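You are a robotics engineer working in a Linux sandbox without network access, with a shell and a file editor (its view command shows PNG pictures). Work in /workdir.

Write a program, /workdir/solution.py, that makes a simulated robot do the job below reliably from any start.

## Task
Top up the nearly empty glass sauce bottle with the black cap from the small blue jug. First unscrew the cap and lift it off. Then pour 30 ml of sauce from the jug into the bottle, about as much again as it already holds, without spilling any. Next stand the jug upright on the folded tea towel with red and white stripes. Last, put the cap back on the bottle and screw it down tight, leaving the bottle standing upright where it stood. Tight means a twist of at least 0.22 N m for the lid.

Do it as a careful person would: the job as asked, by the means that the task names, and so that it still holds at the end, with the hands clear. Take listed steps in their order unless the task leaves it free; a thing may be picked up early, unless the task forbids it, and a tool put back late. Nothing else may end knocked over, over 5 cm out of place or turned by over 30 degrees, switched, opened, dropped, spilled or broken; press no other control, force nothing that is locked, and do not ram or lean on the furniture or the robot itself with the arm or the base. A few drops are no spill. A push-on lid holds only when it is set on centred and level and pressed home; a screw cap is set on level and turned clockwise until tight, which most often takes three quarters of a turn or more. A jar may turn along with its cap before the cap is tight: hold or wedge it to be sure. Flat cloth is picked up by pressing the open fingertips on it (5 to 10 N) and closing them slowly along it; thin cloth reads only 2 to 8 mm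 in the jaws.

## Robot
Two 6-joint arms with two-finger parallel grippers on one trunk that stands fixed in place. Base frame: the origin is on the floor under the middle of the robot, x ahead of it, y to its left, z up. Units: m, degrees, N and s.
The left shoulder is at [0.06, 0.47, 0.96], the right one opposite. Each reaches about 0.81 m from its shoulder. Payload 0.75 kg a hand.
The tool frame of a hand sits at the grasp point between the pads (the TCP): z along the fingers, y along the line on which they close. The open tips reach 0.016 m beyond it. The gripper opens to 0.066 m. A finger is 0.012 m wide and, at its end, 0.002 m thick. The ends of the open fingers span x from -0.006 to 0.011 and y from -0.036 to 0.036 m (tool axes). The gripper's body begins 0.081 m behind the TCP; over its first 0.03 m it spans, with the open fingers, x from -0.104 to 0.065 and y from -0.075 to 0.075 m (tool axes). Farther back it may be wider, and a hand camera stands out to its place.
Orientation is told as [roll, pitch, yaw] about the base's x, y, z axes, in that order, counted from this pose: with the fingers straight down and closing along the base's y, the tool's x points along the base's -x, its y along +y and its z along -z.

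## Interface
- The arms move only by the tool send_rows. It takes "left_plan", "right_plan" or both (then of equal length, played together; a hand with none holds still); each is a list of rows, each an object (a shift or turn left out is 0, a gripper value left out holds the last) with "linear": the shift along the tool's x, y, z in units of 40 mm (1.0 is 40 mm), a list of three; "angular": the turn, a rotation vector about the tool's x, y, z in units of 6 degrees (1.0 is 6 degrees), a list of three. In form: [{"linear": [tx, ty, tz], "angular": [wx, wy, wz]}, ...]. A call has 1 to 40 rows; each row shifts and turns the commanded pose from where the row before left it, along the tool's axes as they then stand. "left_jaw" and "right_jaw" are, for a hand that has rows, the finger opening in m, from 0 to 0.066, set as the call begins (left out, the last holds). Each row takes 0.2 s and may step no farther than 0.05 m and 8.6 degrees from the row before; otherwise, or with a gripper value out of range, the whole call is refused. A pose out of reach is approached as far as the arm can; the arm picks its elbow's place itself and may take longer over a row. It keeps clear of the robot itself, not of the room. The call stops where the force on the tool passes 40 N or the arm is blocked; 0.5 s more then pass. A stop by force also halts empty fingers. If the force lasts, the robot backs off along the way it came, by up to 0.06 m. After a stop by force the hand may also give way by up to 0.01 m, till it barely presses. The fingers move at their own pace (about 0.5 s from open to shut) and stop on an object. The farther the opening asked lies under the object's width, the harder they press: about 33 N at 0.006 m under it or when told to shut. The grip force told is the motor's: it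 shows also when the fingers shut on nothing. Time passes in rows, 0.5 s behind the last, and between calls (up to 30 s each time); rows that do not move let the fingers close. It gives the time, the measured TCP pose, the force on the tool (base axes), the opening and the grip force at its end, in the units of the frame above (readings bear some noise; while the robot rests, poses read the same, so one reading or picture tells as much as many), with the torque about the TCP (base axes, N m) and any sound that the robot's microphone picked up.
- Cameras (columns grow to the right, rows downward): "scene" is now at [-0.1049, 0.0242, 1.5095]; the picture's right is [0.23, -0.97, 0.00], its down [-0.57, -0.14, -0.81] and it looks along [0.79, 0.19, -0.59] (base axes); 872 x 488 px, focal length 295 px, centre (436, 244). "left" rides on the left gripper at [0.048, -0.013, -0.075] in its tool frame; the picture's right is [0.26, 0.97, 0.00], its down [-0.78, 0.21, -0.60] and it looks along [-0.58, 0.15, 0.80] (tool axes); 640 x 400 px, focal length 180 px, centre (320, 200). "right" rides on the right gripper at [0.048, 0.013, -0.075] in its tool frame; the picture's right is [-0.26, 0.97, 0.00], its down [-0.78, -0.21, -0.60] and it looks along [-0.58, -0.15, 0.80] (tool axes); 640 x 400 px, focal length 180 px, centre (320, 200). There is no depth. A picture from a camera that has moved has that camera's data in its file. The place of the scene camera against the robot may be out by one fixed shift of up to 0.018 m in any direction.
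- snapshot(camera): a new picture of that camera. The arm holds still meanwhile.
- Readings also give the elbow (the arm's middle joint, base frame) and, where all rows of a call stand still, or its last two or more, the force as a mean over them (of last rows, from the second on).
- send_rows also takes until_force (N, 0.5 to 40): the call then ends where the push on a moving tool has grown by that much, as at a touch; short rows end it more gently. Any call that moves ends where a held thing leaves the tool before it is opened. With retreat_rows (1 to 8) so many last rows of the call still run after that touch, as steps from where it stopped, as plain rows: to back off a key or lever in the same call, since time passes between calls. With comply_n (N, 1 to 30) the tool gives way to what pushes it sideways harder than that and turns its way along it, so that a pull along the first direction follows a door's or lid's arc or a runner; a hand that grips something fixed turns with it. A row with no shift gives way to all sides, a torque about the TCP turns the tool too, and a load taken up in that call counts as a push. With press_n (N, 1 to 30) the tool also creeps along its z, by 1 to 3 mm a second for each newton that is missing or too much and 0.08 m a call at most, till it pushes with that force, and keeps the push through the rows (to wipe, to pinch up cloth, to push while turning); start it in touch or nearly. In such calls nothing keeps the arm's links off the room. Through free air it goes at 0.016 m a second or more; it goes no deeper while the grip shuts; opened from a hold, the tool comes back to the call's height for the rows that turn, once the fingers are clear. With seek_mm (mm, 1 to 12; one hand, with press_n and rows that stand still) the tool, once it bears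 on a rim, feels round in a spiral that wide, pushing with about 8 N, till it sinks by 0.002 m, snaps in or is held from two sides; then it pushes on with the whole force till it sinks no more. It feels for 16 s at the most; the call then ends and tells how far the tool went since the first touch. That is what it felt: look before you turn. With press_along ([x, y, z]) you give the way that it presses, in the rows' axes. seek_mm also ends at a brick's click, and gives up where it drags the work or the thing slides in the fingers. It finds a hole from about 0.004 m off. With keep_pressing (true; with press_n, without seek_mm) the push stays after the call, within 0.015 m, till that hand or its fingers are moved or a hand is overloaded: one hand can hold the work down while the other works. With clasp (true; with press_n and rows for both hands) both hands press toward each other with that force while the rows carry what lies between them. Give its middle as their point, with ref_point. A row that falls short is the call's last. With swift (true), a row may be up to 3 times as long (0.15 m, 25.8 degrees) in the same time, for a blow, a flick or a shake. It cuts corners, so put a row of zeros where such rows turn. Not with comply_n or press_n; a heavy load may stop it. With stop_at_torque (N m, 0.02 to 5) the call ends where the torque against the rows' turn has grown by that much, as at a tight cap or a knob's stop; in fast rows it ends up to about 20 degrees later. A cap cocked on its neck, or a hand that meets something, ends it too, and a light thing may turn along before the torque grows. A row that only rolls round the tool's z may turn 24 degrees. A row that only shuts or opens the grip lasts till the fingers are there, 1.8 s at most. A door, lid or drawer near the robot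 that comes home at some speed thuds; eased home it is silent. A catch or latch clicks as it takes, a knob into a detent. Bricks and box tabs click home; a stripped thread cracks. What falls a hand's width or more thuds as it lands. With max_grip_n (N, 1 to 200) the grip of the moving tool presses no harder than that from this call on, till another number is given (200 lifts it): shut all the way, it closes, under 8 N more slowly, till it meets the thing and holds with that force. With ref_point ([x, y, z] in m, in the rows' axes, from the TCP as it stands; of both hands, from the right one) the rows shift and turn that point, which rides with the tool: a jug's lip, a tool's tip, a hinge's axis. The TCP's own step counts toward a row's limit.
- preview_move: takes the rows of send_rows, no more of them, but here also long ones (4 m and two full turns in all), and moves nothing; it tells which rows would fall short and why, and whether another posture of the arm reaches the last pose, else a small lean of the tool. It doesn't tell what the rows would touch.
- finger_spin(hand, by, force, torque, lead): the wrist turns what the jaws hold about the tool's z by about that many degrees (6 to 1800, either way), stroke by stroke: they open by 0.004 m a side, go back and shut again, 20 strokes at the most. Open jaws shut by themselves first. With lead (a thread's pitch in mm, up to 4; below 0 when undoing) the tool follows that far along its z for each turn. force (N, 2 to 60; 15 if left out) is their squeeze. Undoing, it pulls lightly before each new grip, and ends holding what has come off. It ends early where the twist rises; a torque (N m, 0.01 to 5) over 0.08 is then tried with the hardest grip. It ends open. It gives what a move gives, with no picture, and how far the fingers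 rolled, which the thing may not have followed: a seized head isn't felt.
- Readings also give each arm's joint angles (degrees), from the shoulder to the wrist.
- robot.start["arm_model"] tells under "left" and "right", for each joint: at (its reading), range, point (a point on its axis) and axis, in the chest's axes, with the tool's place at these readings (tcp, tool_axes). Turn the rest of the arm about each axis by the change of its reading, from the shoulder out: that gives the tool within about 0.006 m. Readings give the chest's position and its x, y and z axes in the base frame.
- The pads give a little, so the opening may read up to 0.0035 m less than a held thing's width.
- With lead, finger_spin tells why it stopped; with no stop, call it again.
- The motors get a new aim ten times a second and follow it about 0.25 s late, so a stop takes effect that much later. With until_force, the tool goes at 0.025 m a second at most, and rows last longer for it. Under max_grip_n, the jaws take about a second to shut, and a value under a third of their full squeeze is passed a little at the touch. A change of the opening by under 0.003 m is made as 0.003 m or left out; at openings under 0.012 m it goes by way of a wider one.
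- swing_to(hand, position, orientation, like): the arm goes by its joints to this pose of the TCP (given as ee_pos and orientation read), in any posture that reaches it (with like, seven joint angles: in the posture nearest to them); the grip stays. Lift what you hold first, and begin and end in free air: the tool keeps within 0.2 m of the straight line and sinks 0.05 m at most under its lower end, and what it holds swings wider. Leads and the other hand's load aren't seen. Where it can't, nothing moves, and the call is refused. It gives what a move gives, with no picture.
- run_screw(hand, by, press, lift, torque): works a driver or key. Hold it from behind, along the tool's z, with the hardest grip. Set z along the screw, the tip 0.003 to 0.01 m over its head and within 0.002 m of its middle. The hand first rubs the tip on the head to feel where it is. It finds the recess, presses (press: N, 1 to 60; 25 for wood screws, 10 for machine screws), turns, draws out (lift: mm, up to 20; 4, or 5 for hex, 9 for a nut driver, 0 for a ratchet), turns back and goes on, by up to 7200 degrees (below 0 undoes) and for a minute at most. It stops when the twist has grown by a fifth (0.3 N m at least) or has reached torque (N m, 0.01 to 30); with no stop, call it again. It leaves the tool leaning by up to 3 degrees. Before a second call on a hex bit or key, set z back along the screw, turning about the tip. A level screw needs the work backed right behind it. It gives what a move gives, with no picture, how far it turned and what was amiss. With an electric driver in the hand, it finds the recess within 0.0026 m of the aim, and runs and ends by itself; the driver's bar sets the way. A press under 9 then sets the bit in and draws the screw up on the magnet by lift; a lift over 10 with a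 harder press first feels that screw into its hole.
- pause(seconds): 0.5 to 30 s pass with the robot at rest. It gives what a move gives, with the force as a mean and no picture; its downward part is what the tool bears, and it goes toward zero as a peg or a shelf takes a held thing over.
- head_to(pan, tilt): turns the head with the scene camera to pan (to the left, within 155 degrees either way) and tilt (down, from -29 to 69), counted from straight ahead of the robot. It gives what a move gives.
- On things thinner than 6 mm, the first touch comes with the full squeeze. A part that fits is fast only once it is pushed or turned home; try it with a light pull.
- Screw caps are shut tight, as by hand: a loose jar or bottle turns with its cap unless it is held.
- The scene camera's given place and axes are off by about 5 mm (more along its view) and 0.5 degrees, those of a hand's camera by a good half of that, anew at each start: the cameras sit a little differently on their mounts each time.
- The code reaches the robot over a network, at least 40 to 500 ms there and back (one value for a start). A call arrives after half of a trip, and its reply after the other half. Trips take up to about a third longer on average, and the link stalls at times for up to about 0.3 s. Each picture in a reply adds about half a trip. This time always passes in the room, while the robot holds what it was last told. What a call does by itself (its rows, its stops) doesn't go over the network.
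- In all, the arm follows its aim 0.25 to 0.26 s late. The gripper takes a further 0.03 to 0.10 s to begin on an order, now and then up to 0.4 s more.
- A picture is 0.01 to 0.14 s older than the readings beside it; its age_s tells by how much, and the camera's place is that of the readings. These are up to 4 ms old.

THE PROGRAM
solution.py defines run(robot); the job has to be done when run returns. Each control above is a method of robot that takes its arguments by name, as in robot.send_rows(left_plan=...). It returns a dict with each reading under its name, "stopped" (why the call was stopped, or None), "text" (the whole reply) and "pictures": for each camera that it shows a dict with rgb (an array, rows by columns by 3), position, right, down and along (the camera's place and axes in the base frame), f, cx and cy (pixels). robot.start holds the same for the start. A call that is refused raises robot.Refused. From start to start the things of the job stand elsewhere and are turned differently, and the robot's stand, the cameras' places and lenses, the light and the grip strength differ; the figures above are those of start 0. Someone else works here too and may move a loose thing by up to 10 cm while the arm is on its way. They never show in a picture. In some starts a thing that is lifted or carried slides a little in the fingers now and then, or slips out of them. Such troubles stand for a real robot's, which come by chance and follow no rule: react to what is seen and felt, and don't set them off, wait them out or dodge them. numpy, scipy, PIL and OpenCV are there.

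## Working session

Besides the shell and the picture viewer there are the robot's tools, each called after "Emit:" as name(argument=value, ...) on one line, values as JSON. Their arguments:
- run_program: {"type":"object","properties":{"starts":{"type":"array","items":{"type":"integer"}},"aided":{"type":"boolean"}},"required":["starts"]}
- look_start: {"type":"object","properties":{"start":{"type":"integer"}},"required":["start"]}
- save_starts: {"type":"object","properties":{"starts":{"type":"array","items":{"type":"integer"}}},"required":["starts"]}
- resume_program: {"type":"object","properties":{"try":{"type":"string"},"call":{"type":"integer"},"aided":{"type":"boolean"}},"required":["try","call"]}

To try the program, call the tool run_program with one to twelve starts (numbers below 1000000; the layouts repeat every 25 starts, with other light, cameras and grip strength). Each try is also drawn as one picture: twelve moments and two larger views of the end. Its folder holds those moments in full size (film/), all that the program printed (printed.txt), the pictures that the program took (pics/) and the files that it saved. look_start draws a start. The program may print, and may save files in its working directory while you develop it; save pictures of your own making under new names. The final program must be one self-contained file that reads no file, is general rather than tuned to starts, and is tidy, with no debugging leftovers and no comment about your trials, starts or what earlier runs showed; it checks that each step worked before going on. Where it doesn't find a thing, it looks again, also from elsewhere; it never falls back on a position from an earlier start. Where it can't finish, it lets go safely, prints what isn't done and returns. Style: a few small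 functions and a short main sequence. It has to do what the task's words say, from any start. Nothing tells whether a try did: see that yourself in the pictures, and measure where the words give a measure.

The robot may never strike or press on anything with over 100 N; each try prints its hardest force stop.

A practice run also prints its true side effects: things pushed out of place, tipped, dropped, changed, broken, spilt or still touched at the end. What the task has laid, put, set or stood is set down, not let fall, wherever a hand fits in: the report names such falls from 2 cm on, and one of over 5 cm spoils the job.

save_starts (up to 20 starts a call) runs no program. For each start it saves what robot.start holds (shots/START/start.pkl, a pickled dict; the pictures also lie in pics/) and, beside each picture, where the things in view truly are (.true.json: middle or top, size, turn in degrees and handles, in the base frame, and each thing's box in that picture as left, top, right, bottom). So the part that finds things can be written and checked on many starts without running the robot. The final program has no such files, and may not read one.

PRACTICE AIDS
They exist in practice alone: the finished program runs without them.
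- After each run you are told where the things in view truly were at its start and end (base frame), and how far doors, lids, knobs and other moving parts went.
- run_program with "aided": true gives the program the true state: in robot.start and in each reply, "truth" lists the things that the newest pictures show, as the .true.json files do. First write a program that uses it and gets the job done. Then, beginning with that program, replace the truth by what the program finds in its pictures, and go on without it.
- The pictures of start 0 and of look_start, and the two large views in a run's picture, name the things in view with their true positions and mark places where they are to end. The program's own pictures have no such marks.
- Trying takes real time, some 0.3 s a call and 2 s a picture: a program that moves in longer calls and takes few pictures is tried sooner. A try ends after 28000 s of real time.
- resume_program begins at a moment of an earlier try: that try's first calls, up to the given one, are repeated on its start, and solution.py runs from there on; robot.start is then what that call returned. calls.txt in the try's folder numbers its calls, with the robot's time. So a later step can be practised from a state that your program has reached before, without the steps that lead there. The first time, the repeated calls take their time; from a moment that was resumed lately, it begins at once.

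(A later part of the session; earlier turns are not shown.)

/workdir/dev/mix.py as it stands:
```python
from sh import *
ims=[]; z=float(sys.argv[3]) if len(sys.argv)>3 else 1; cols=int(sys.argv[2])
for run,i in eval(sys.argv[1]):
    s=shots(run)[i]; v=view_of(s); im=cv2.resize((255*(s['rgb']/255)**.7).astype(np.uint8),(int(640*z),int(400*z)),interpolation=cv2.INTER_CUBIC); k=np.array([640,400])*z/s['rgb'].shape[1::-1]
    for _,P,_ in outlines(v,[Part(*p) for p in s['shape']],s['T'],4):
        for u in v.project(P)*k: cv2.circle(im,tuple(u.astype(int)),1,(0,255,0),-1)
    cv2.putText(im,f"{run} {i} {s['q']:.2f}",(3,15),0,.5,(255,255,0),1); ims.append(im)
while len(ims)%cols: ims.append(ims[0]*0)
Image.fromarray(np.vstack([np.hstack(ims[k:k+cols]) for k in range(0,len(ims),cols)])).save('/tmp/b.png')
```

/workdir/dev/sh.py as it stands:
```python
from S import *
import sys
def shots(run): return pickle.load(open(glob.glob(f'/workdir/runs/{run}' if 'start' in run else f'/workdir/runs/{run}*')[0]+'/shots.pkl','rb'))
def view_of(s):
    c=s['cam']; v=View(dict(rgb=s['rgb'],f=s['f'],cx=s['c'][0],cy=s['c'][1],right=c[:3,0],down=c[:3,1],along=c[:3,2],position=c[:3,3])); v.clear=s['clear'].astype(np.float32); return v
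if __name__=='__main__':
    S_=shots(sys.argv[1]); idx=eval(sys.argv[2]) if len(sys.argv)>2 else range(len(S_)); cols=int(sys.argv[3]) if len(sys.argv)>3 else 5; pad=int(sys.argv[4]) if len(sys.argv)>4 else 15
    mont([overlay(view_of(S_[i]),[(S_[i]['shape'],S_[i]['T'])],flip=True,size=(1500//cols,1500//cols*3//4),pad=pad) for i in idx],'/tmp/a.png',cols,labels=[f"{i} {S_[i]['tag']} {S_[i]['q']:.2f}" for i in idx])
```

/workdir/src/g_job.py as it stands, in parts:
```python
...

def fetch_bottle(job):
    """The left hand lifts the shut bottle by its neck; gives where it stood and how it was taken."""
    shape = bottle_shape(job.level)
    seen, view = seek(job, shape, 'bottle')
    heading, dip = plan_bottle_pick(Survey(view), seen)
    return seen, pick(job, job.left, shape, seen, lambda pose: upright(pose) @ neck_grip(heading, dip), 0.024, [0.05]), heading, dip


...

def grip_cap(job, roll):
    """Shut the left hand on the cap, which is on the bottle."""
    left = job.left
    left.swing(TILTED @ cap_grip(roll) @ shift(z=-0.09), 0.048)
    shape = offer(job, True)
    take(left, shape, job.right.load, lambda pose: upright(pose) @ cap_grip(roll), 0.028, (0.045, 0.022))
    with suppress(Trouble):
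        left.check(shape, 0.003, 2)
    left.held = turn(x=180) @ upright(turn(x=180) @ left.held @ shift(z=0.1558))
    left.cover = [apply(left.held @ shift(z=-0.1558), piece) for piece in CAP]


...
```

```bash
cd /workdir; export OMP_NUM_THREADS=1; grep -h 'has moved\|left the tool' runs/029*/printed.txt | cut -c1-150; for s in 0 1 2 4 6 7 11 13; do echo "-- $s"; sed -n '1,/==  pour/p' runs/029_start$s/printed.txt | grep '#' | sed -E 's/\[[0-9]+\] //; s/(lift_bottle|move_jug|unscrew|stand_bottle)\/?//; s/fetch_bottle/fb/; s/grip_cap/gc/; s/ +/ /g; s/\[ /[/g' | grep -v scene | tr '\n' '|'; echo; done; python3 dev/mix.py "[('029_start6',4),('029_start6',9),('029_start7',71),('029_start7',67),('029_start7',69),('029_start2',12)]" 3 .8
```

```text
[297] screw_on/roll/send ['stopped in row 16 (left hand): the held thing left the tool; the commanded pose is now the measured one']
-- 0
#1 fb q0.46 [19 -9 10] [0 -2 0] |#2 fb q0.34 [2 2 -4] [0 0 3] |#3 fb/check q0.31 [0 -1 0] [-2 3 -4] |#4 q0.47 [-8 0 -7] [0 2 8] |#5 q0.41 [2 3 1] [1 -1 -1] |#6 check q0.35 [2 3 1] [-1 -1 -3] |#8 q0.61 [-9 0 5] [0 -1 -2] |#9 q0.60 [3 3 -4] [0 0 0] |#10 q0.54 [-1 0 -1] [0 0 0] |#11 check q0.47 [0 -2 -2] [1 1 0] |#12 check q0.42 [0 1 0] [-1 -1 -3] |#14 gc/offer/check q0.33 [0 -3 -2] [2 -1 -1] |#15 gc q0.29 [-1 -3 11] [2 1 1] |#16 gc q0.30 [0 -1 1] [-1 -1 1] |#17 gc q0.30 [-1 0 0] [0 0 1] |#18 gc/check q0.29 [0 0 0] [0 0 0] |#20 check q0.29 [0 -1 0] [3 0 -1] |
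-- 1
#1 fb q0.43 [11 3 -11] [-2 2 4] |#2 fb q0.34 [10 4 2] [0 2 -5] |#3 fb/check q0.24 [8 -3 1] [-5 3 0] |#4 fb/check q0.26 [14 0 0] [-2 -6 -28] |#5 q0.29 [7 10 0] [3 -1 2] |#6 q0.32 [1 1 -3] [2 -1 2] |#7 check q0.29 [0 -2 -3] [2 0 0] |#9 q0.63 [-8 -1 1] [-2 3 1] |#10 q0.59 [5 2 4] [-1 0 1] |#11 q0.55 [1 0 1] [0 -1 0] |#12 check q0.50 [2 0 0] [1 -1 0] |#13 check q0.41 [0 0 1] [-1 3 1] |#15 gc/offer/check q0.30 [0 0 0] [0 0 0] |#16 gc q0.30 [-13 3 -4] [0 -1 3] |#17 gc q0.32 [1 1 -1] [1 1 -1] |#18 gc q0.29 [1 1 0] [0 0 -1] |#19 gc/check q0.28 [0 0 0] [0 0 0] |#21 check q0.29 [-6 -3 -4] [0 -1 -2] |
-- 2
#1 fb q0.34 [26 0 7] [0 0 -2] |#2 fb q0.34 [2 -7 -4] [0 1 -2] |#3 fb/check q0.18 [1 -3 1] [-5 2 -6] |#4 fb/check q0.26 [0 0 0] [0 2 0] |#5 q0.46 [0 -6 2] [2 1 -9] |#6 q0.42 [-1 2 -2] [-1 0 0] |#7 check q0.36 [0 2 -1] [-1 0 1] |#9 q0.51 [-4 10 7] [0 0 2] |#10 q0.46 [0 -4 -3] [-1 -1 0] |#11 q0.45 [-1 -1 -1] [0 0 0] |#12 check q0.29 [6 9 -5] [2 0 -1] |#14 q0.52 [-1 5 3] [0 -1 2] |#15 q0.50 [0 -4 -3] [0 0 1] |#16 q0.51 [-1 -1 0] [0 0 0] |#17 check q0.29 [6 6 -5] [0 -1 -1] |#18 check q0.24 [-4 -1 2] [-4 1 -3] |#19 check q0.28 [12 -15 1] [3 6 6] |#21 gc/offer/check q0.36 [0 0 0] [0 1 1] |#22 gc q0.24 [4 12 -3] [-1 -1 5] |#23 gc q0.25 [6 9 -12] [-2 -1 5] |#24 gc q0.24 [-1 -3 0] [0 -1 2] |#25 gc q0.25 [-1 -3 0] [1 -2 1] |#26 gc q0.25 [0 -1 1] [0 0 -1] |#27 gc/check q0.24 [0 -1 0] [0 0 0] |#28 gc/check q0.25 [-1 0 3] [0 0 0] |#30 check q0.38 [0 0 0] [0 0 1] |
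-- 4
#1 fb q0.42 [1 20 -12] [-1 3 8] |#2 fb q0.34 [9 -2 2] [-1 -1 -6] |#3 fb/check q0.24 [11 3 7] [-4 1 1] |#4 fb/check q0.25 [8 0 5] [-1 -4 17] |#5 q0.35 [-10 -6 4] [2 -1 -5] |#6 q0.33 [-1 1 2] [1 -1 -2] |#7 check q0.31 [0 -1 0] [0 0 4] |#9 q0.53 [-3 -11 22] [-2 2 2] |#10 q0.51 [1 2 -3] [0 0 0] |#11 q0.49 [1 1 -2] [0 0 0] |#12 check q0.44 [0 2 -2] [1 0 0] |#13 check q0.46 [1 0 0] [0 0 0] |#15 gc/offer/check q0.28 [1 -5 -1] [-1 1 1] |#16 gc q0.28 [-7 6 0] [0 2 -5] |#17 gc q0.27 [1 -1 2] [0 1 -3] |#18 gc q0.28 [2 1 0] [-1 0 3] |#19 gc/check q0.30 [1 -1 -1] [0 0 1] |#21 check q0.30 [0 0 -6] [-1 2 -1] |
-- 6
#1 fb q0.32 [-2 -2 -2] [-1 1 -2] |#2 fb q0.33 [11 -5 5] [1 -1 -2] |#3 fb/check q0.23 [4 -4 3] [5 3 0] |#4 fb/check q0.22 [8 -12 0] [-1 -1 2] |#6 fb q0.31 [-11 2 -4] [0 1 -2] |#7 fb q0.32 [12 -3 4] [1 0 -2] |#8 fb/check q0.22 [3 -3 4] [7 3 -1] |#9 fb/check q0.22 [3 -4 4] [5 2 17] |#11 fb q0.31 [-11 3 -4] [0 0 -1] |#12 fb q0.29 [11 -3 5] [0 1 0] |#13 fb/check q0.21 [5 2 1] [2 -2 -1] |#14 fb/check q0.21 [4 -6 4] [2 1 4] |#15 q0.42 [-26 -18 -2] [-5 -3 -3] |#16 q0.48 [1 2 3] [-2 -1 -1] |#17 check q0.33 [0 3 3] [0 1 2] |#19 q0.49 [7 32 -9] [4 1 -1] |#20 q0.45 [-4 -7 -3] [-1 -1 1] |#21 q0.36 [3 -2 1] [0 0 0] |#22 check q0.39 [4 -2 1] [0 0 -1] |#23 check q0.34 [-1 0 0] [0 0 1] |#25 gc/offer/check q0.31 [0 0 0] [0 0 1] |#26 gc q0.20 [5 12 -5] [3 2 -3] |#27 gc q0.23 [4 14 -3] [4 3 -4] |#28 gc q0.24 [1 -3 -2] [-1 0 1] |#29 gc q0.24 [3 -4 -3] [-1 -2 4] |#30 gc q0.22 [2 -1 1] [0 0 1] |#31 gc q0.22 [2 0 1] [0 1 3] |#32 gc/check q0.24 [0 -1 0] [0 0 1] |#33 gc/check q0.24 [-2 -1 1] [1 2 -2] |#35 check q0.38 [-4 -1 -1] [-2 1 1] |
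-- 7
#1 fb q0.43 [-5 -17 -6] [-2 2 -1] |#2 fb q0.33 [7 4 -3] [0 1 0] |#3 fb/check q0.32 [3 -2 3] [-1 -3 3] |#4 q0.38 [5 -1 -1] [3 -2 3] |#5 q0.39 [0 2 0] [1 0 1] |#6 check q0.33 [0 3 1] [-1 0 -1] |#8 q0.54 [-6 -3 5] [-2 3 0] |#9 q0.53 [7 0 -2] [0 0 0] |#10 q0.51 [0 2 1] [-1 0 0] |#11 check q0.43 [2 1 0] [1 1 0] |#12 check q0.42 [1 0 0] [1 0 -1] |#14 gc/offer/check q0.30 [0 -1 0] [0 1 2] |#15 gc q0.25 [-9 -5 14] [0 1 -5] |#16 gc q0.27 [1 -1 -3] [-1 0 -1] |#17 gc q0.26 [1 1 0] [0 0 0] |#18 gc/check q0.29 [1 1 -1] [0 0 0] |#20 check q0.31 [-2 -1 0] [0 0 -1] |
-- 11
#1 fb q0.42 [-2 -15 5] [0 1 -2] |#2 fb q0.37 [0 3 -2] [0 -1 0] |#3 fb/check q0.26 [2 4 2] [0 1 3] |#4 q0.38 [-13 4 -14] [-1 3 -3] |#5 q0.34 [1 4 4] [-1 0 -1] |#6 check q0.29 [-2 2 2] [-2 0 2] |#8 q0.58 [-9 -3 3] [0 -1 0] |#9 q0.62 [5 3 -4] [-1 1 -2] |#10 q0.60 [-1 0 -1] [0 0 0] |#11 check q0.43 [0 2 1] [-3 0 0] |#12 check q0.37 [1 -1 -1] [1 0 0] |#14 gc/offer/check q0.28 [2 1 -2] [2 -1 1] |#15 gc q0.29 [-1 -5 15] [2 2 -2] |#16 gc q0.32 [1 0 -2] [0 -1 5] |#17 gc q0.34 [-1 0 -1] [0 0 0] |#18 gc/check q0.32 [0 0 0] [0 0 -1] |#20 check q0.23 [-2 -1 2] [-2 2 -7] |#21 check q0.24 [-2 -2 2] [-2 2 5] |
-- 13
#1 fb q0.48 [-20 0 -7] [-2 2 -4] |#2 fb q0.38 [3 5 -2] [0 0 1] |#3 fb/check q0.36 [2 0 2] [1 -1 0] |#4 q0.40 [-11 -1 -23] [-1 0 7] |#5 q0.43 [-1 4 3] [2 -2 1] |#6 check q0.35 [1 3 2] [0 0 0] |#8 q0.63 [-5 -4 2] [-2 3 0] |#9 q0.60 [4 2 0] [0 0 0] |#10 q0.58 [1 1 1] [0 0 0] |#11 check q0.49 [2 0 0] [1 1 0] |#12 check q0.46 [0 0 -3] [0 0 3] |#14 gc/offer/check q0.34 [0 -4 1] [0 0 1] |#15 gc q0.35 [-10 -7 20] [3 3 -5] |#16 gc q0.28 [3 -2 -2] [-1 -1 1] |#17 gc q0.28 [1 1 0] [0 0 0] |#18 gc/check q0.29 [0 0 0] [0 0 1] |#20 check q0.37 [-5 -1 -2] [0 -1 3] |
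```

View /tmp/b.png

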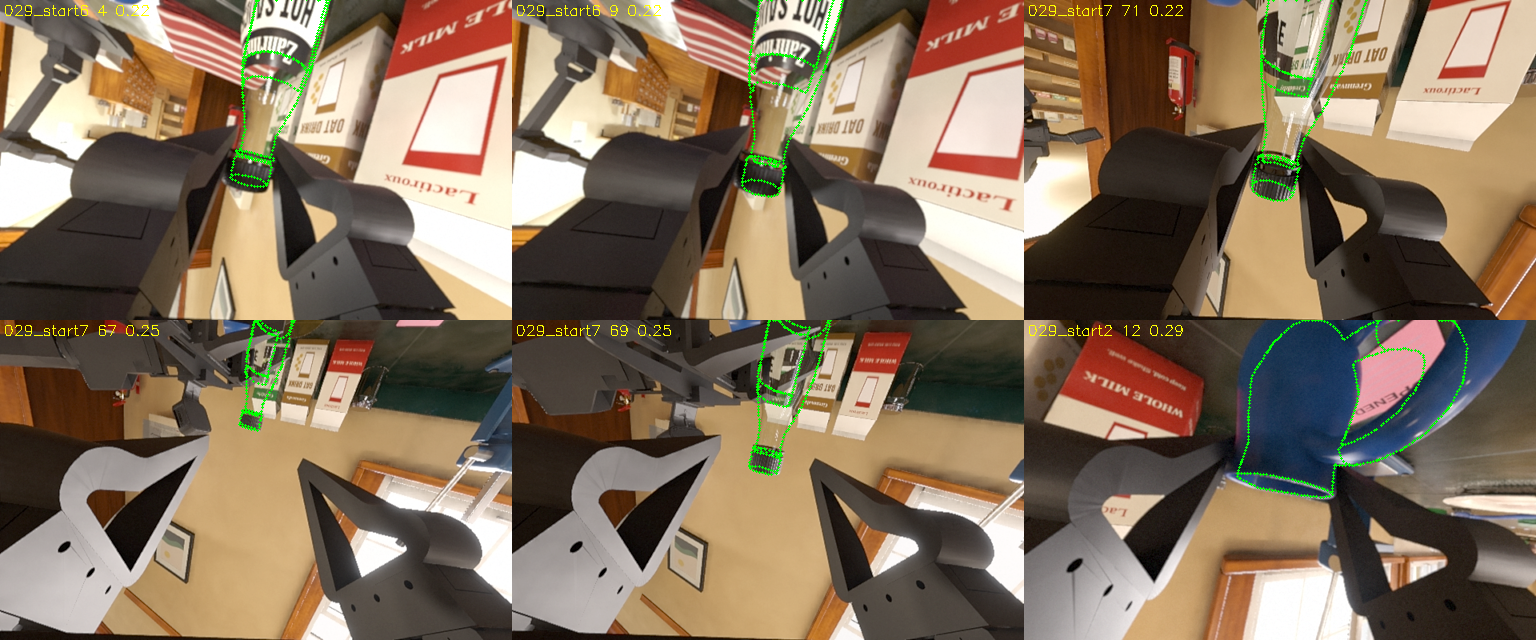

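```bash
cd /workdir; ls; wc -l src/*; cat src/a_geom.py src/b_vis.py
```

```text
__pycache__
dev
mk.sh
mock.sh
pics
runs
shots
solution.py
src
src_old1
start0
  130 src/a_geom.py
  123 src/b_vis.py
  182 src/c_fit.py
   97 src/d_scene.py
  140 src/e_hand.py
  281 src/f_plan.py
  402 src/g_job.py
 1355 total
"""Top up the sauce bottle from the blue jug.

The arms' readings are centimetres off, so every grasp is steered by fitting a model of the
thing to pictures from the hand that takes it. Poses are 4 x 4 matrices, in metres and degrees.
"""
from collections import namedtuple
from contextlib import suppress
from functools import cache, cached_property
from itertools import chain, cycle, product
from types import SimpleNamespace

import cv2
import numpy as np
from numpy.linalg import inv, norm
from scipy.ndimage import distance_transform_edt, gaussian_filter1d
from scipy.spatial.distance import cdist


class Trouble(Exception):
    """A step could not be done."""


# ---------------------------------------------------------------- geometry

def turn(x=0.0, y=0.0, z=0.0):
    """The pose that turns by a rotation vector."""
    pose = np.eye(4)
    pose[:3, :3] = cv2.Rodrigues(np.radians([x, y, z], dtype=float))[0]
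    return pose


def shift(x=0.0, y=0.0, z=0.0):
    pose = np.eye(4)
    pose[:3, 3] = x, y, z
    return pose


def put(pose, place):
    """The same orientation at another place."""
    return shift(*(place - pose[:3, 3])) @ pose


def apply(pose, points):
    return np.asarray(points) @ pose[:3, :3].T + pose[:3, 3]


def spin(pose):
    """The rotation vector of a pose."""
    return np.degrees(cv2.Rodrigues(pose[:3, :3].copy())[0][:, 0])


def nudge(pose, step, pivot):
    """Shift by step[:3] and turn by step[3:] about the pivot."""
    return shift(*(pivot + step[:3])) @ turn(*step[3:]) @ shift(*-pivot) @ pose


def bearing(vector):
    return np.degrees(np.arctan2(vector[1], vector[0]))


def wrap(angle):
    return (angle + 180) % 360 - 180


def lean(pose):
    return np.degrees(np.arccos(np.clip(pose[2, 2], -1, 1)))


def pointing(heading, dip, roll=0.0):
    """Fingers toward a heading, dipped below the level; without roll the camera is underneath."""
    return turn(z=heading) @ turn(y=dip + 90) @ turn(z=roll)


def glide(start, end, step=0.03, angle=6.0):
    """Poses from one to the other, starting and stopping softly."""
    way, twist = (end - start)[:3, 3], spin(end @ inv(start))
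    count = int(np.ceil(1.5 * max(norm(way) / step, norm(twist) / angle, 0.5)))
    shares = (1 - np.cos(np.linspace(0, np.pi, count + 1)[1:])) / 2
    return [nudge(start, np.r_[way, twist] * share, start[:3, 3]) for share in shares]


# ---------------------------------------------------------------- arm kinematics

UPPER_ARM, FOREARM, WRIST, CRANK = 0.3059, 0.3, 0.1997, 11.25
LOWEST = np.array([-170, -100, 28, -168, 10, -168])
HIGHEST = np.array([170, 66, 170, 168, 122, 168])


def shoulder(side):
    return np.array([0.06, 0.47 * side, 0.96])


def inward(side, pose, way):
    """The pose drawn level toward the shoulder."""
    return shift(*apply(turn(z=bearing(pose[:3, 3] - shoulder(side))), [-way, 0, 0])) @ pose


def raised(side, pose, rise):
    """A higher pose for which the arm need not stretch."""
    return shift(z=rise) @ inward(side, pose, 0.35 * max(rise, 0))


def forward(side, joints):
    """The tool's pose; side is 1 for the left arm and -1 for the right."""
    a, b, c, d, e, f = joints
    return (shift(*shoulder(side)) @ turn(z=-side * a) @ turn(y=b + CRANK) @ shift(z=UPPER_ARM)
            @ turn(y=c - CRANK) @ shift(z=FOREARM) @ turn(z=-side * d) @ turn(y=e)
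            @ turn(z=-side * f) @ shift(z=WRIST))


def inverse(side, pose):
    """The joint angles for a pose, with the wrist bent the way it is at rest."""
    reach = apply(pose, [0, 0, -WRIST]) - shoulder(side)
    span = min(norm(reach), UPPER_ARM + FOREARM - 1e-4)
    angle = lambda a, b, c: np.degrees(np.arccos(np.clip((a * a + b * b - c * c) / (2 * a * b), -1, 1)))
    bend = 180 - angle(UPPER_ARM, FOREARM, span)
    lift = np.degrees(np.arccos(reach[2] / norm(reach))) - angle(UPPER_ARM, span, FOREARM)
    rest = turn(y=-lift - bend) @ turn(z=-bearing(reach)) @ pose
    return np.array([-side * bearing(reach), lift - CRANK, bend + CRANK,
                     -side * bearing(rest[:2, 2]), lean(rest), -side * bearing(rest[2, :2] * [-1, 1])])


def trace(side, poses):
    return np.array([inverse(side, pose) for pose in poses])


def leeway(path, elbow=0):
    """The fewest degrees by which a run of joint angles stays within the joints' ranges, the elbow bent."""
    path = np.unwrap(path, axis=0, period=360)
    return min((path - LOWEST).min(), (HIGHEST - path).min(), path[:, 2].min() - elbow)
# ---------------------------------------------------------------- shapes, in millimetres

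AROUND = np.arange(-180, 180, 7.5)


def circle(z, radius, angles=AROUND):
    angles = np.radians(angles)
    return np.stack([radius * np.cos(angles), radius * np.sin(angles), z + 0 * angles], 1) / 1000


def loft(sections):
    """Convex pieces that join each section to the next."""
    return [np.vstack(pair) for pair in zip(sections, sections[1:])]


def box(x, y, z):
    return np.array(list(product(x, y, z))) / 1000


def handle_line(shares):
    """Points and directions along the jug's handle, from its upper root to its lower."""
    t = np.asarray(shares)[:, None]
    a, b, c, d = np.array([[-26, 0, 81.4], [-74.8, 0, 105.6], [-93.2, 0, 43.6], [-34, 0, 25]]) / 1000
    along = (1 - t) ** 2 * (b - a) + 2 * t * (1 - t) * (c - b) + t * t * (d - c)
    return ((1 - t) ** 3 * a + 3 * t * (1 - t) ** 2 * b + 3 * t * t * (1 - t) * c + t ** 3 * d,
            along / norm(along, axis=1)[:, None])


def jug_shape():
    """The jug stands on the origin with its spout toward x."""
    spout = np.exp(-(AROUND / 18.4) ** 2)
    body = [circle(z + bulge * spout / 10, radius + bulge * spout) for z, radius, bulge in (
        (0, 26.4, 0), (16, 32.5, 0), (36.6, 37.3, 0), (59.4, 33.4, 0), (77.3, 28.8, 0),
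        (91.5, 29.8, 6.7), (100, 30.4, 8.2))]
    oval = circle(0, 1, AROUND[::4])
    handle = [point + 3.8 * oval[:, :1] * np.cross(along, [0, 1, 0]) + 6.8 * oval * [0, 1, 0]
              for point, along in zip(*handle_line(np.linspace(0, 1, 15)))]
    return loft(body), loft(handle)


def finger_shape(opening):
    """Convex pieces of both fingers in the tool frame."""
    pieces = loft([box((-2, 8), (-0.6, 1.5), [16]), box((-6, 11), (1, 8), [0]),
                   box((-17.5, 17.5), (4.5, 22), [-32])])
    pieces.append(box((-26, 27), (5, 28), (-33, -72)))
    return [(piece + [0, opening / 2, 0]) * [1, side, 1] for piece in pieces for side in (1, -1)]


JUG_BODY, JUG_HANDLE = jug_shape()
FINGER_EDGES = np.array([
    [8, 32.4, 15.5, -1, 32.6, 13], [-1.5, 32.7, 11.1, -24.2, 38.9, -51.5],
    [8.2, 34.1, 16.7, 18, 54.1, -30.6], [2.6, 34.5, -2.4, -15.7, 39.5, -53.5],
    [2.3, 34.3, -0.8, 9.7, 38, -38.4], [-15, 39.5, -56.3, 6.6, 39.8, -56.3],
    [-18.1, 40.3, -56.9, -17.6, 40.1, -63.4], [19.2, 41, -55.4, 19.2, 40.9, -65.5],
    [10.2, 34, 7, 17.6, 38.4, -32.5], [24.3, 46.3, -43.1, 25.5, 56, -43.8]]) / 1000


# ---------------------------------------------------------------- pictures

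def ramp(value, low, high):
    return np.clip((value - low) / (high - low), 0, 1)


def sample(image, pixels):
    pixels = (pixels - 0.5).astype(np.float32)
    return cv2.remap(image, pixels[..., 0], pixels[..., 1], cv2.INTER_LINEAR)


class View:
    """A picture and the camera that took it."""

    def __init__(self, picture):
        self.rgb = np.asarray(picture['rgb'], np.float32)
        self.focal, self.centre = picture['f'], np.array([picture['cx'], picture['cy']])
        self.pose = np.eye(4)
        self.pose[:3] = np.array([picture[key] for key in ('right', 'down', 'along', 'position')]).T
        self.clear = np.pad(np.ones(np.subtract(self.rgb.shape[:2], 6), np.float32), 3)

    def project(self, points):
        seen = (points - self.pose[:3, 3]) @ self.pose[:3, :3]
        return self.centre + self.focal * seen[..., :2] / np.maximum(seen[..., 2:], 0.005)

    def ray(self, pixel):
        way = self.pose[:3, :3] @ np.r_[(pixel - self.centre) / self.focal, 1]
        return way / norm(way)

    def silhouette(self, pieces, pose, zoom=1):
        mask = np.zeros(np.multiply(self.rgb.shape[:2], zoom), np.uint8)
        for piece in pieces:
            corners = (self.project(apply(pose, piece)) * zoom - 0.5) * 16
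            cv2.fillConvexPoly(mask, cv2.convexHull(corners.round().astype(np.int32)), 1, shift=4)
        return mask

    def hide(self, pieces, pose):
        """Leave out what lies behind these pieces."""
        self.clear *= 1 - cv2.dilate(self.silhouette(pieces, pose), np.ones((5, 5)))

    @cached_property
    def tone(self):
        return np.sqrt(self.rgb + 4)

    @cached_property
    def colours(self):
        red, green, blue = cv2.split(cv2.GaussianBlur(self.rgb, (0, 0), 0.7))
        warmth = (red - blue) / (red + blue + 12)
        plain = ramp(np.abs(warmth - 0.1), 0.32, 0.2) * ramp(np.abs(red - green) / (red + green + 20), 0.18, 0.1)
        standout = np.log((green + 8) / np.exp(cv2.GaussianBlur(np.log(green + 8), (0, 0), 3)))
        return {'blue': ramp((blue - (red + green) / 2) / (blue + 20), 0.1, 0.25),
                'amber': ramp(warmth, 0.25, 0.5),
                'black': plain * ramp(green, 130, 60),
                'dark': ramp(standout, 0.1, -0.2),
                'pale': ramp(standout, -0.1, 0.2) * (0.5 + plain / 2)}

    @cached_property
    def slopes(self):
        """For eight directions, how clearly an edge lies across each."""
        smooth = cv2.GaussianBlur(self.tone, (0, 0), 1.0)
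        dx, dy = cv2.Sobel(smooth, -1, 1, 0) / 8, cv2.Sobel(smooth, -1, 0, 1) / 8
        xx, xy, yy = (cv2.GaussianBlur(part.sum(2), (0, 0), 1.2) for part in (dx * dx, dx * dy, dy * dy))
        return [((xx - yy) * np.cos(a) + 2 * xy * np.sin(a)) / (xx + yy + 0.08) * self.clear
                for a in np.arange(8, dtype=np.float32) * np.float32(np.pi / 4)]
```

```bash
cd /workdir; cat src/c_fit.py src/d_scene.py
```

```text
# ---------------------------------------------------------------- fitting shapes to pictures

Part = namedtuple('Part', 'pieces colour weight hides', defaults=[False])


def bottle_shape(level=24, up=(0, 0, 1), capped=True):
    """The bottle's parts, the foremost first; it stands on the origin with its label toward x."""
    band = lambda angles, *rims: loft(np.stack([circle(z, radius, angles) for z, radius in rims], 1))
    ring = band(np.arange(-180, 181, 20), (150.5, 14.5), (150.5, 12), (152.1, 14.5), (152.1, 12))
    arc, surface = np.linspace(-76.5, 76.5, 9), circle(level, 22)
    surface[:, 2] -= surface[:, :2] @ up[:2] / up[2]
    glass = ((0.9, 24), (84, 24), (109.7, 19.5), (133.8, 11.9), (168, 12))
    return [Part([circle(171, 14.4)], None, 0.7, True)] * capped + [
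        Part(ring + CAP * capped, 'black', 1, True),
        Part(band(arc, (37.5, 24.1), (90.6, 24.1)), 'pale', 0.8, True),
        Part(band(arc, (31.8, 24.1), (37.5, 24.1)) + band(arc, (90.6, 23.7), (103.4, 21.4)), 'dark', 0.7, True),
        Part(loft([circle(4.1, 22), surface]), 'amber', 0.8),
        Part(loft([circle(*rim) for rim in glass]), None, 0.3)]


CAP = loft([circle(155.8, 14.6), circle(171, 14.5)])
JUG = [Part(JUG_BODY + JUG_HANDLE, 'blue', 1), Part([JUG_BODY[-1][len(AROUND):]], None, 0.4), Part(JUG_HANDLE[2:-2], None, 0.3)]
BOTTLE = bottle_shape()


def middle_of(shape, pose):
    return apply(pose, np.mean([part.pieces[len(part.pieces) // 2].mean(0) for part in shape], 0) * [0, 0, 1])


def outlines(view, shape, pose, gap):
    """For each part, the points that lie on its visible outline and the outward directions there."""
    cover = view.silhouette([], pose, 2)
    for part in shape:
        points, normals = [], []
        for piece in part.pieces:
            pixels = view.project(apply(pose, piece))
            hull = cv2.convexHull(pixels.astype(np.float32), returnPoints=False)[:, 0]
            following = np.r_[hull[1:], hull[0]]
            sides = pixels[following] - pixels[hull]
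            lengths = norm(sides, axis=1) + 1e-9
            ends = np.cumsum(lengths)
            at = np.arange(min(gap, ends[-1]) / 2, min(ends[-1], 2000), gap)
            k = np.searchsorted(ends, at)
            back = ((ends[k] - at) / lengths[k])[:, None]
            points.append(piece[hull[k]] * back + piece[following[k]] * (1 - back))
            normals.append(sides[k, ::-1] * [1, -1] / lengths[k, None])
        points, normals = apply(pose, np.vstack(points)), np.vstack(normals)
        pixels, own = 2 * view.project(points)[None], view.silhouette(part.pieces, pose, 2)
        keep = (sample(own, pixels + 1.6 * normals) + sample(cover, pixels - 2 * normals))[0] == 0
        if part.hides:
            cover |= own
        yield part, points[keep], normals[keep]


def sweep(view, shape, guesses, reach):
    """Slide each guess over the picture; give them at their best places, the best first."""
    names, half = list(view.colours), reach // 2
    layers = view.slopes + [view.colours[name] * view.clear for name in names]
    layers = np.array([cv2.resize(layer, None, fx=0.5, fy=0.5, interpolation=cv2.INTER_AREA) for layer in layers])
    layers = np.pad(layers, [(0, 0), (half, half), (half, half)])
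    windows = np.lib.stride_tricks.sliding_window_view(layers, (2 * half + 1,) * 2, (1, 2))
    found = []
    for pose in guesses:
        score = np.zeros(windows.shape[-2:])
        for part, points, normals in outlines(view, shape, pose, 3):
            pixels = view.project(points)
            terms = [(np.round(np.arctan2(*normals.T[::-1]) * 8 / np.pi).astype(int) % 8, 0, 1.0)]
            if part.colour:
                terms += [(8 + names.index(part.colour), -2, 0.6), (8 + names.index(part.colour), 2.5, -0.3)]
            for layer, out, weight in terms:
                x, y = np.clip((pixels + out * normals) // 2, 0, np.subtract(windows.shape[2:0:-1], 1)).astype(int).T
                score += weight * part.weight * windows[layer, y, x].sum(0) / (len(points) + 10)
        slide = 2 * (np.array(np.unravel_index(score.argmax(), score.shape))[::-1] - half)
        middle, eye = middle_of(shape, pose), view.pose[:3, 3]
        place = eye + view.ray(view.project(middle) + slide) * norm(middle - eye)
        found.append((score.max(), shift(*(place - middle)) @ pose))
    return [pose for _, pose in sorted(found, key=lambda entry: -entry[0])]


def nearest_edges(view, pixels, normals, reach, colour=None):
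    """How far along each normal an edge lies, and how clear it is."""
    steps = np.arange(-reach - 2, reach + 2.1, 0.5)
    line = pixels[:, None] + steps[:, None] * normals[:, None]
    tone = sum(sample(view.tone, line + side * normals[:, None, ::-1] * [1, -1]) for side in (-1, 0, 1)) / 3
    slope = norm(tone[:, 5:-3] + tone[:, 6:-2] - tone[:, 3:-5] - tone[:, 2:-6], axis=2)
    peak = (slope >= np.roll(slope, 1, 1)) & (slope >= np.roll(slope, -1, 1))
    clarity = slope / (slope + 2) * peak * sample(view.clear, line[:, 4:-4])
    if colour:
        inside = sample(view.colours[colour], line)
        clarity *= 0.1 + 0.4 * inside[:, :-8] + 0.5 * np.clip(inside[:, :-8] - inside[:, 8:], 0, 1)
    best = 1 + (clarity * np.exp(-0.5 * (steps[4:-4] / reach) ** 2))[:, 1:-1].argmax(1)
    rows = np.arange(len(best))
    before, top, after = (slope[rows, best + k] for k in (-1, 0, 1))
    fine = np.clip((before - after) / np.minimum(2 * (before - 2 * top + after), -1e-6), -0.5, 0.5)
    return steps[4 + best] + fine / 2, clarity[rows, best]


def settle(rates, gaps, weights, drift, spread, reach):
    """The step of a pose that best closes the gaps to the edges."""
    step, hold = np.zeros(6), 10 / np.square(spread)
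    for _ in range(6):
        trust = weights / (1 + (4 * (gaps - rates @ step) / reach) ** 2) / reach ** 2 * 2
        step = np.linalg.solve(rates.T @ (trust[:, None] * rates) + np.diag(hold),
                               rates.T @ (trust * gaps) - hold * drift)
    return step


def edge_rates(view, points, normals, pivot):
    """How fast points cross their edges for each way of nudging them."""
    pixels = view.project(points)
    ways = [1e-4 * axis for axis in np.eye(3)] + [np.cross(axis, points - pivot) * np.radians(1e-4) for axis in np.eye(3)]
    return np.stack([((view.project(points + way) - pixels) * normals).sum(1) * 1e4 for way in ways], 1)


def fit(view, shape, pose, prior, spread, reaches=(4, 3, 2, 2)):
    """Pull a shape onto the picture's edges; also gives how much of its outlines was met, 0.15 by chance."""
    for reach in reaches:
        pivot, seen = middle_of(shape, pose), []
        for part, points, normals in outlines(view, shape, pose, 1.5):
            if len(points):
                pixels = view.project(points)
                seen.append((edge_rates(view, points, normals, pivot), *nearest_edges(view, pixels, normals, reach, part.colour),
                             part.weight, sample(view.clear, pixels[None]).sum()))
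        if not seen:
            return pose, 0.0
        rates, gaps, clarities, weights, _ = zip(*seen)
        drift = np.r_[pivot - middle_of(shape, prior), spin(pose @ inv(prior))]
        step = settle(np.vstack(rates), np.hstack(gaps), np.hstack([*map(np.multiply, clarities, weights)]), drift, spread, reach)
        pose = nudge(pose, step, pivot)
    met = [(clarity @ np.exp(-(gap - rate @ step) ** 2) + 2.4) / (shown + 20) for rate, gap, clarity, _, shown in seen]
    return pose, np.exp(np.average(np.log(np.add(met, 0.03)), weights=weights))


def locate(view, shape, prior, loose, tilt, twist):
    """Find a shape that lies within about so many metres and degrees of the prior."""
    spread, rng, found = [loose] * 3 + [tilt, tilt, max(tilt, twist)], np.random.default_rng(0), [(prior, 0)]
    for scale in (1, 0.4, 0.25)[:2 + (loose > 0.015)]:
        guesses, count = [], int(12 + scale * min(4000 * loose + 10 * tilt + twist, 280))
        for (a, b, c, d), (pose, _) in zip(rng.uniform(-scale, scale, (count, 4)), cycle(found[:3])):
            middle = middle_of(shape, pose)
            sight = middle - view.pose[:3, 3]
            guesses.append(nudge(pose @ turn(z=twist * a), np.r_[sight / norm(sight) * loose * b, tilt * c, tilt * d, 0], middle))
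        guesses = sweep(view, shape, guesses, int(np.clip(1.3 * scale * loose * view.focal / norm(sight), 6, 90)))
        found += [fit(view, shape, guess, prior, spread) for guess in guesses[:3 + count // 25]]
        found.sort(key=lambda entry: -entry[1])
    return found[0]


def find_eye(view, tool, opening):
    """Where a hand's camera truly sits, from where its own fingers appear."""
    counts = np.maximum(5, norm(FINGER_EDGES[:, 3:] - FINGER_EDGES[:, :3], axis=1) / 0.0025).astype(int)
    ends = np.repeat(FINGER_EDGES + np.tile([0, (opening - 0.066) / 2, 0], 2), counts, 0)
    shares = np.hstack([(np.arange(count) + 0.5) / count for count in counts])[:, None]
    points, ahead = (np.vstack([line, line * [1, -1, 1]]) for line in (
        ends[:, :3] + (shares + extra) * (ends[:, 3:] - ends[:, :3]) for extra in (0, 0.01)))
    along = view.project(apply(tool, ahead)) - view.project(apply(tool, points))
    normals = along[:, ::-1] * [1, -1] / norm(along, axis=1)[:, None]
    offsets = np.array(list(product(np.arange(-0.01, 0.0101, 0.001), repeat=3)))
    pixels = view.project(apply(tool, points) + offsets[:, None])
    layers = np.round(np.arctan2(*normals.T[::-1]) * 8 / np.pi).astype(int) % 8
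    score = sum(sample(view.slopes[k], pixels[:, layers == k]).sum(1) for k in set(layers))
    moved, eye = shift(*offsets[score.argmax()]), view.pose[:3, 3]
    for reach in (5, 3, 2, 2):
        seen = apply(moved @ tool, points)
        gaps, clarity = nearest_edges(view, view.project(seen), normals, reach)
        drift = np.r_[apply(moved, eye) - eye, spin(moved)]
        step = settle(edge_rates(view, seen, normals, eye), gaps, clarity, drift, [0.02] * 3 + [1.0] * 3, reach)
        moved = nudge(moved, step, eye)
    return inv(moved) @ view.pose


def gauge(view, bottle):
    """How many millimetres over the bottle's foot the sauce ends, on the wall that is far from the camera."""
    levels, eye = np.arange(12, 75, 0.2), apply(inv(bottle), view.pose[:3, 3])
    arc = bearing(-eye) + np.linspace(-45, 45, 31)
    pixels = view.project(apply(bottle, [circle(level, 22, arc) for level in levels]))
    label = view.silhouette([piece for part in BOTTLE[2:4] for piece in part.pieces
                             if piece[:, :2].mean(0) @ eye[:2] > 0], bottle)
    shown = sample(view.clear * (1 - cv2.dilate(label, disc(2))), pixels)
    amber = (sample(view.colours['amber'], pixels) * shown).sum(1) / (shown.sum(1) + 2)
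    drop = -gaussian_filter1d(amber, 5, order=1)
    return levels[drop.argmax()]
# ---------------------------------------------------------------- the counter

COUNTER, CELL = 0.915, 0.005
GRID = np.stack(np.mgrid[0.2:0.9:CELL, -0.6:0.7:CELL, COUNTER:1], -1)[:, :, 0]


def search(view, shape, near=None, step=0.09):
    """Where a shape stands on the counter, anywhere or near a place, and how well it fits there."""
    def best(poses):
        return max((fit(view, shape, pose, pose, [0.06, 0.06, 3e-4, 0.15, 0.15, 90], (4, 3, 3, 2, 2)) for pose in poses),
                   key=lambda found: found[1])

    places = product(np.arange(0.3, 0.8, step), np.arange(-0.4, 0.5, step), [COUNTER]) if near is None else [near]
    guesses = [shift(*place) @ turn(z=yaw) for place, yaw in product(places, range(0, 360, 45 if near is None else 15))]
    picks = []
    for pose in sweep(view, shape, guesses, int(step * view.focal)):
        sight = middle_of(shape, pose) - view.pose[:3, 3]
        pose = shift(*sight * (guesses[0] - pose)[2, 3] / sight[2]) @ pose
        if sum(norm((pose - other)[:3, 3]) < 0.04 for other in picks) < 2:
            picks.append(pose)
    pose = best(picks[:24])[0]
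    return best(pose @ turn(z=yaw) for yaw in range(0, 360, 15))


def disc(radius):
    return cv2.getStructuringElement(cv2.MORPH_ELLIPSE, (2 * int(radius) + 1,) * 2)


def patches(mask):
    """For each pixel of a mask, the area of the patch that it belongs to."""
    _, labels, stats, _ = cv2.connectedComponentsWithStats(mask.astype(np.uint8), connectivity=4)
    return stats[labels, cv2.CC_STAT_AREA] * mask


def largest_patch(mask):
    areas = patches(mask)
    return areas >= max(areas.max(), 1)


def hull(mask):
    filled = np.zeros(mask.shape, np.uint8)
    if mask.any():
        cv2.fillConvexPoly(filled, cv2.convexHull(np.argwhere(mask.T).astype(np.int32)), 1)
    return filled > 0


def find_towel(view):
    """The cells that the striped towel covers."""
    red, green, blue = cv2.split(sample(view.rgb, view.project(GRID + [0, 0, 0.008])))
    stripes = ((red > 2 * green) & (green - blue < 0.2 * (red - green)) & (red > 50)).astype(np.uint8)
    cloth = cv2.morphologyEx(cv2.morphologyEx(stripes, cv2.MORPH_CLOSE, disc(3)), cv2.MORPH_OPEN, disc(4))
    return cv2.dilate(hull(largest_patch(cloth)).astype(np.uint8), disc(1)) > 0


def bare_pixels(view):
    """Where the picture is smooth and colourless, as the counter is."""
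    smooth = cv2.medianBlur(view.rgb, 5)
    rough = cv2.morphologyEx(np.sqrt(smooth + 4), cv2.MORPH_GRADIENT, disc(1)).max(2) > 1.5
    red, green, blue = cv2.split(smooth)
    coloured = (red > 1.25 * green + 8) | (blue > 1.35 * red + 12) | (np.ptp(smooth, axis=2) > 0.33 * smooth.max(2) + 12)
    busy = cv2.morphologyEx((rough | coloured).astype(np.uint8), cv2.MORPH_CLOSE, disc(2))
    return (patches(busy == 0) > (0.11 * view.focal) ** 2).astype(np.uint8)


class Survey:
    """The room on and over the counter: a thing can only stand as tall as hides no bare counter."""

    def __init__(self, view, jug=None, posts=()):
        """With the jug's pose, the jug counts as gone; posts are known things as (place, radius, height)."""
        self.towel, bare = find_towel(view), bare_pixels(view)
        if self.towel.any():
            bare |= cv2.dilate(view.silhouette([GRID[self.towel]], shift(z=0.008)), disc(5))
        if jug is not None:
            bare |= cv2.dilate(view.silhouette(JUG_BODY + JUG_HANDLE, jug), disc(5))
        hidden = np.logical_and.accumulate([sample(bare, view.project(GRID + [0, 0, z])) == 0 for z in np.arange(0, 0.25, 0.01)])
        floor = largest_patch(~hidden[0])
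        hidden &= np.logical_or.accumulate(np.logical_or.accumulate(distance_transform_edt(hull(floor)) > 5, 0), 1)
        hidden[:2] |= self.towel
        for place, radius, height in posts:
            covered = norm((GRID - place)[..., :2], axis=2) < radius
            hidden[:round(height / 0.01) + 1] |= covered
            floor &= ~covered
        self.air = distance_transform_edt(~hidden, (0.01, CELL, CELL))
        self.ground, self.cloth = (distance_transform_edt(area, CELL) for area in (floor & ~self.towel, self.towel))

    def cells(self, points):
        return tuple(np.clip((points - GRID[0, 0])[..., :2] / CELL + 0.5, 0, np.subtract(GRID.shape[:2], 1)).astype(int).T)

    def room(self, place):
        """How far the counter is bare around a place."""
        return self.ground[self.cells(place)]

    def gap(self, points):
        """How near the points come to anything that stands on the counter."""
        levels = np.clip((points[:, 2] - COUNTER) / 0.01, 0, None)
        layers = np.minimum(levels.astype(int), len(self.air) - 1)
        return np.hypot(self.air[(layers, *self.cells(points))], 0.01 * (levels - layers)).min()
```

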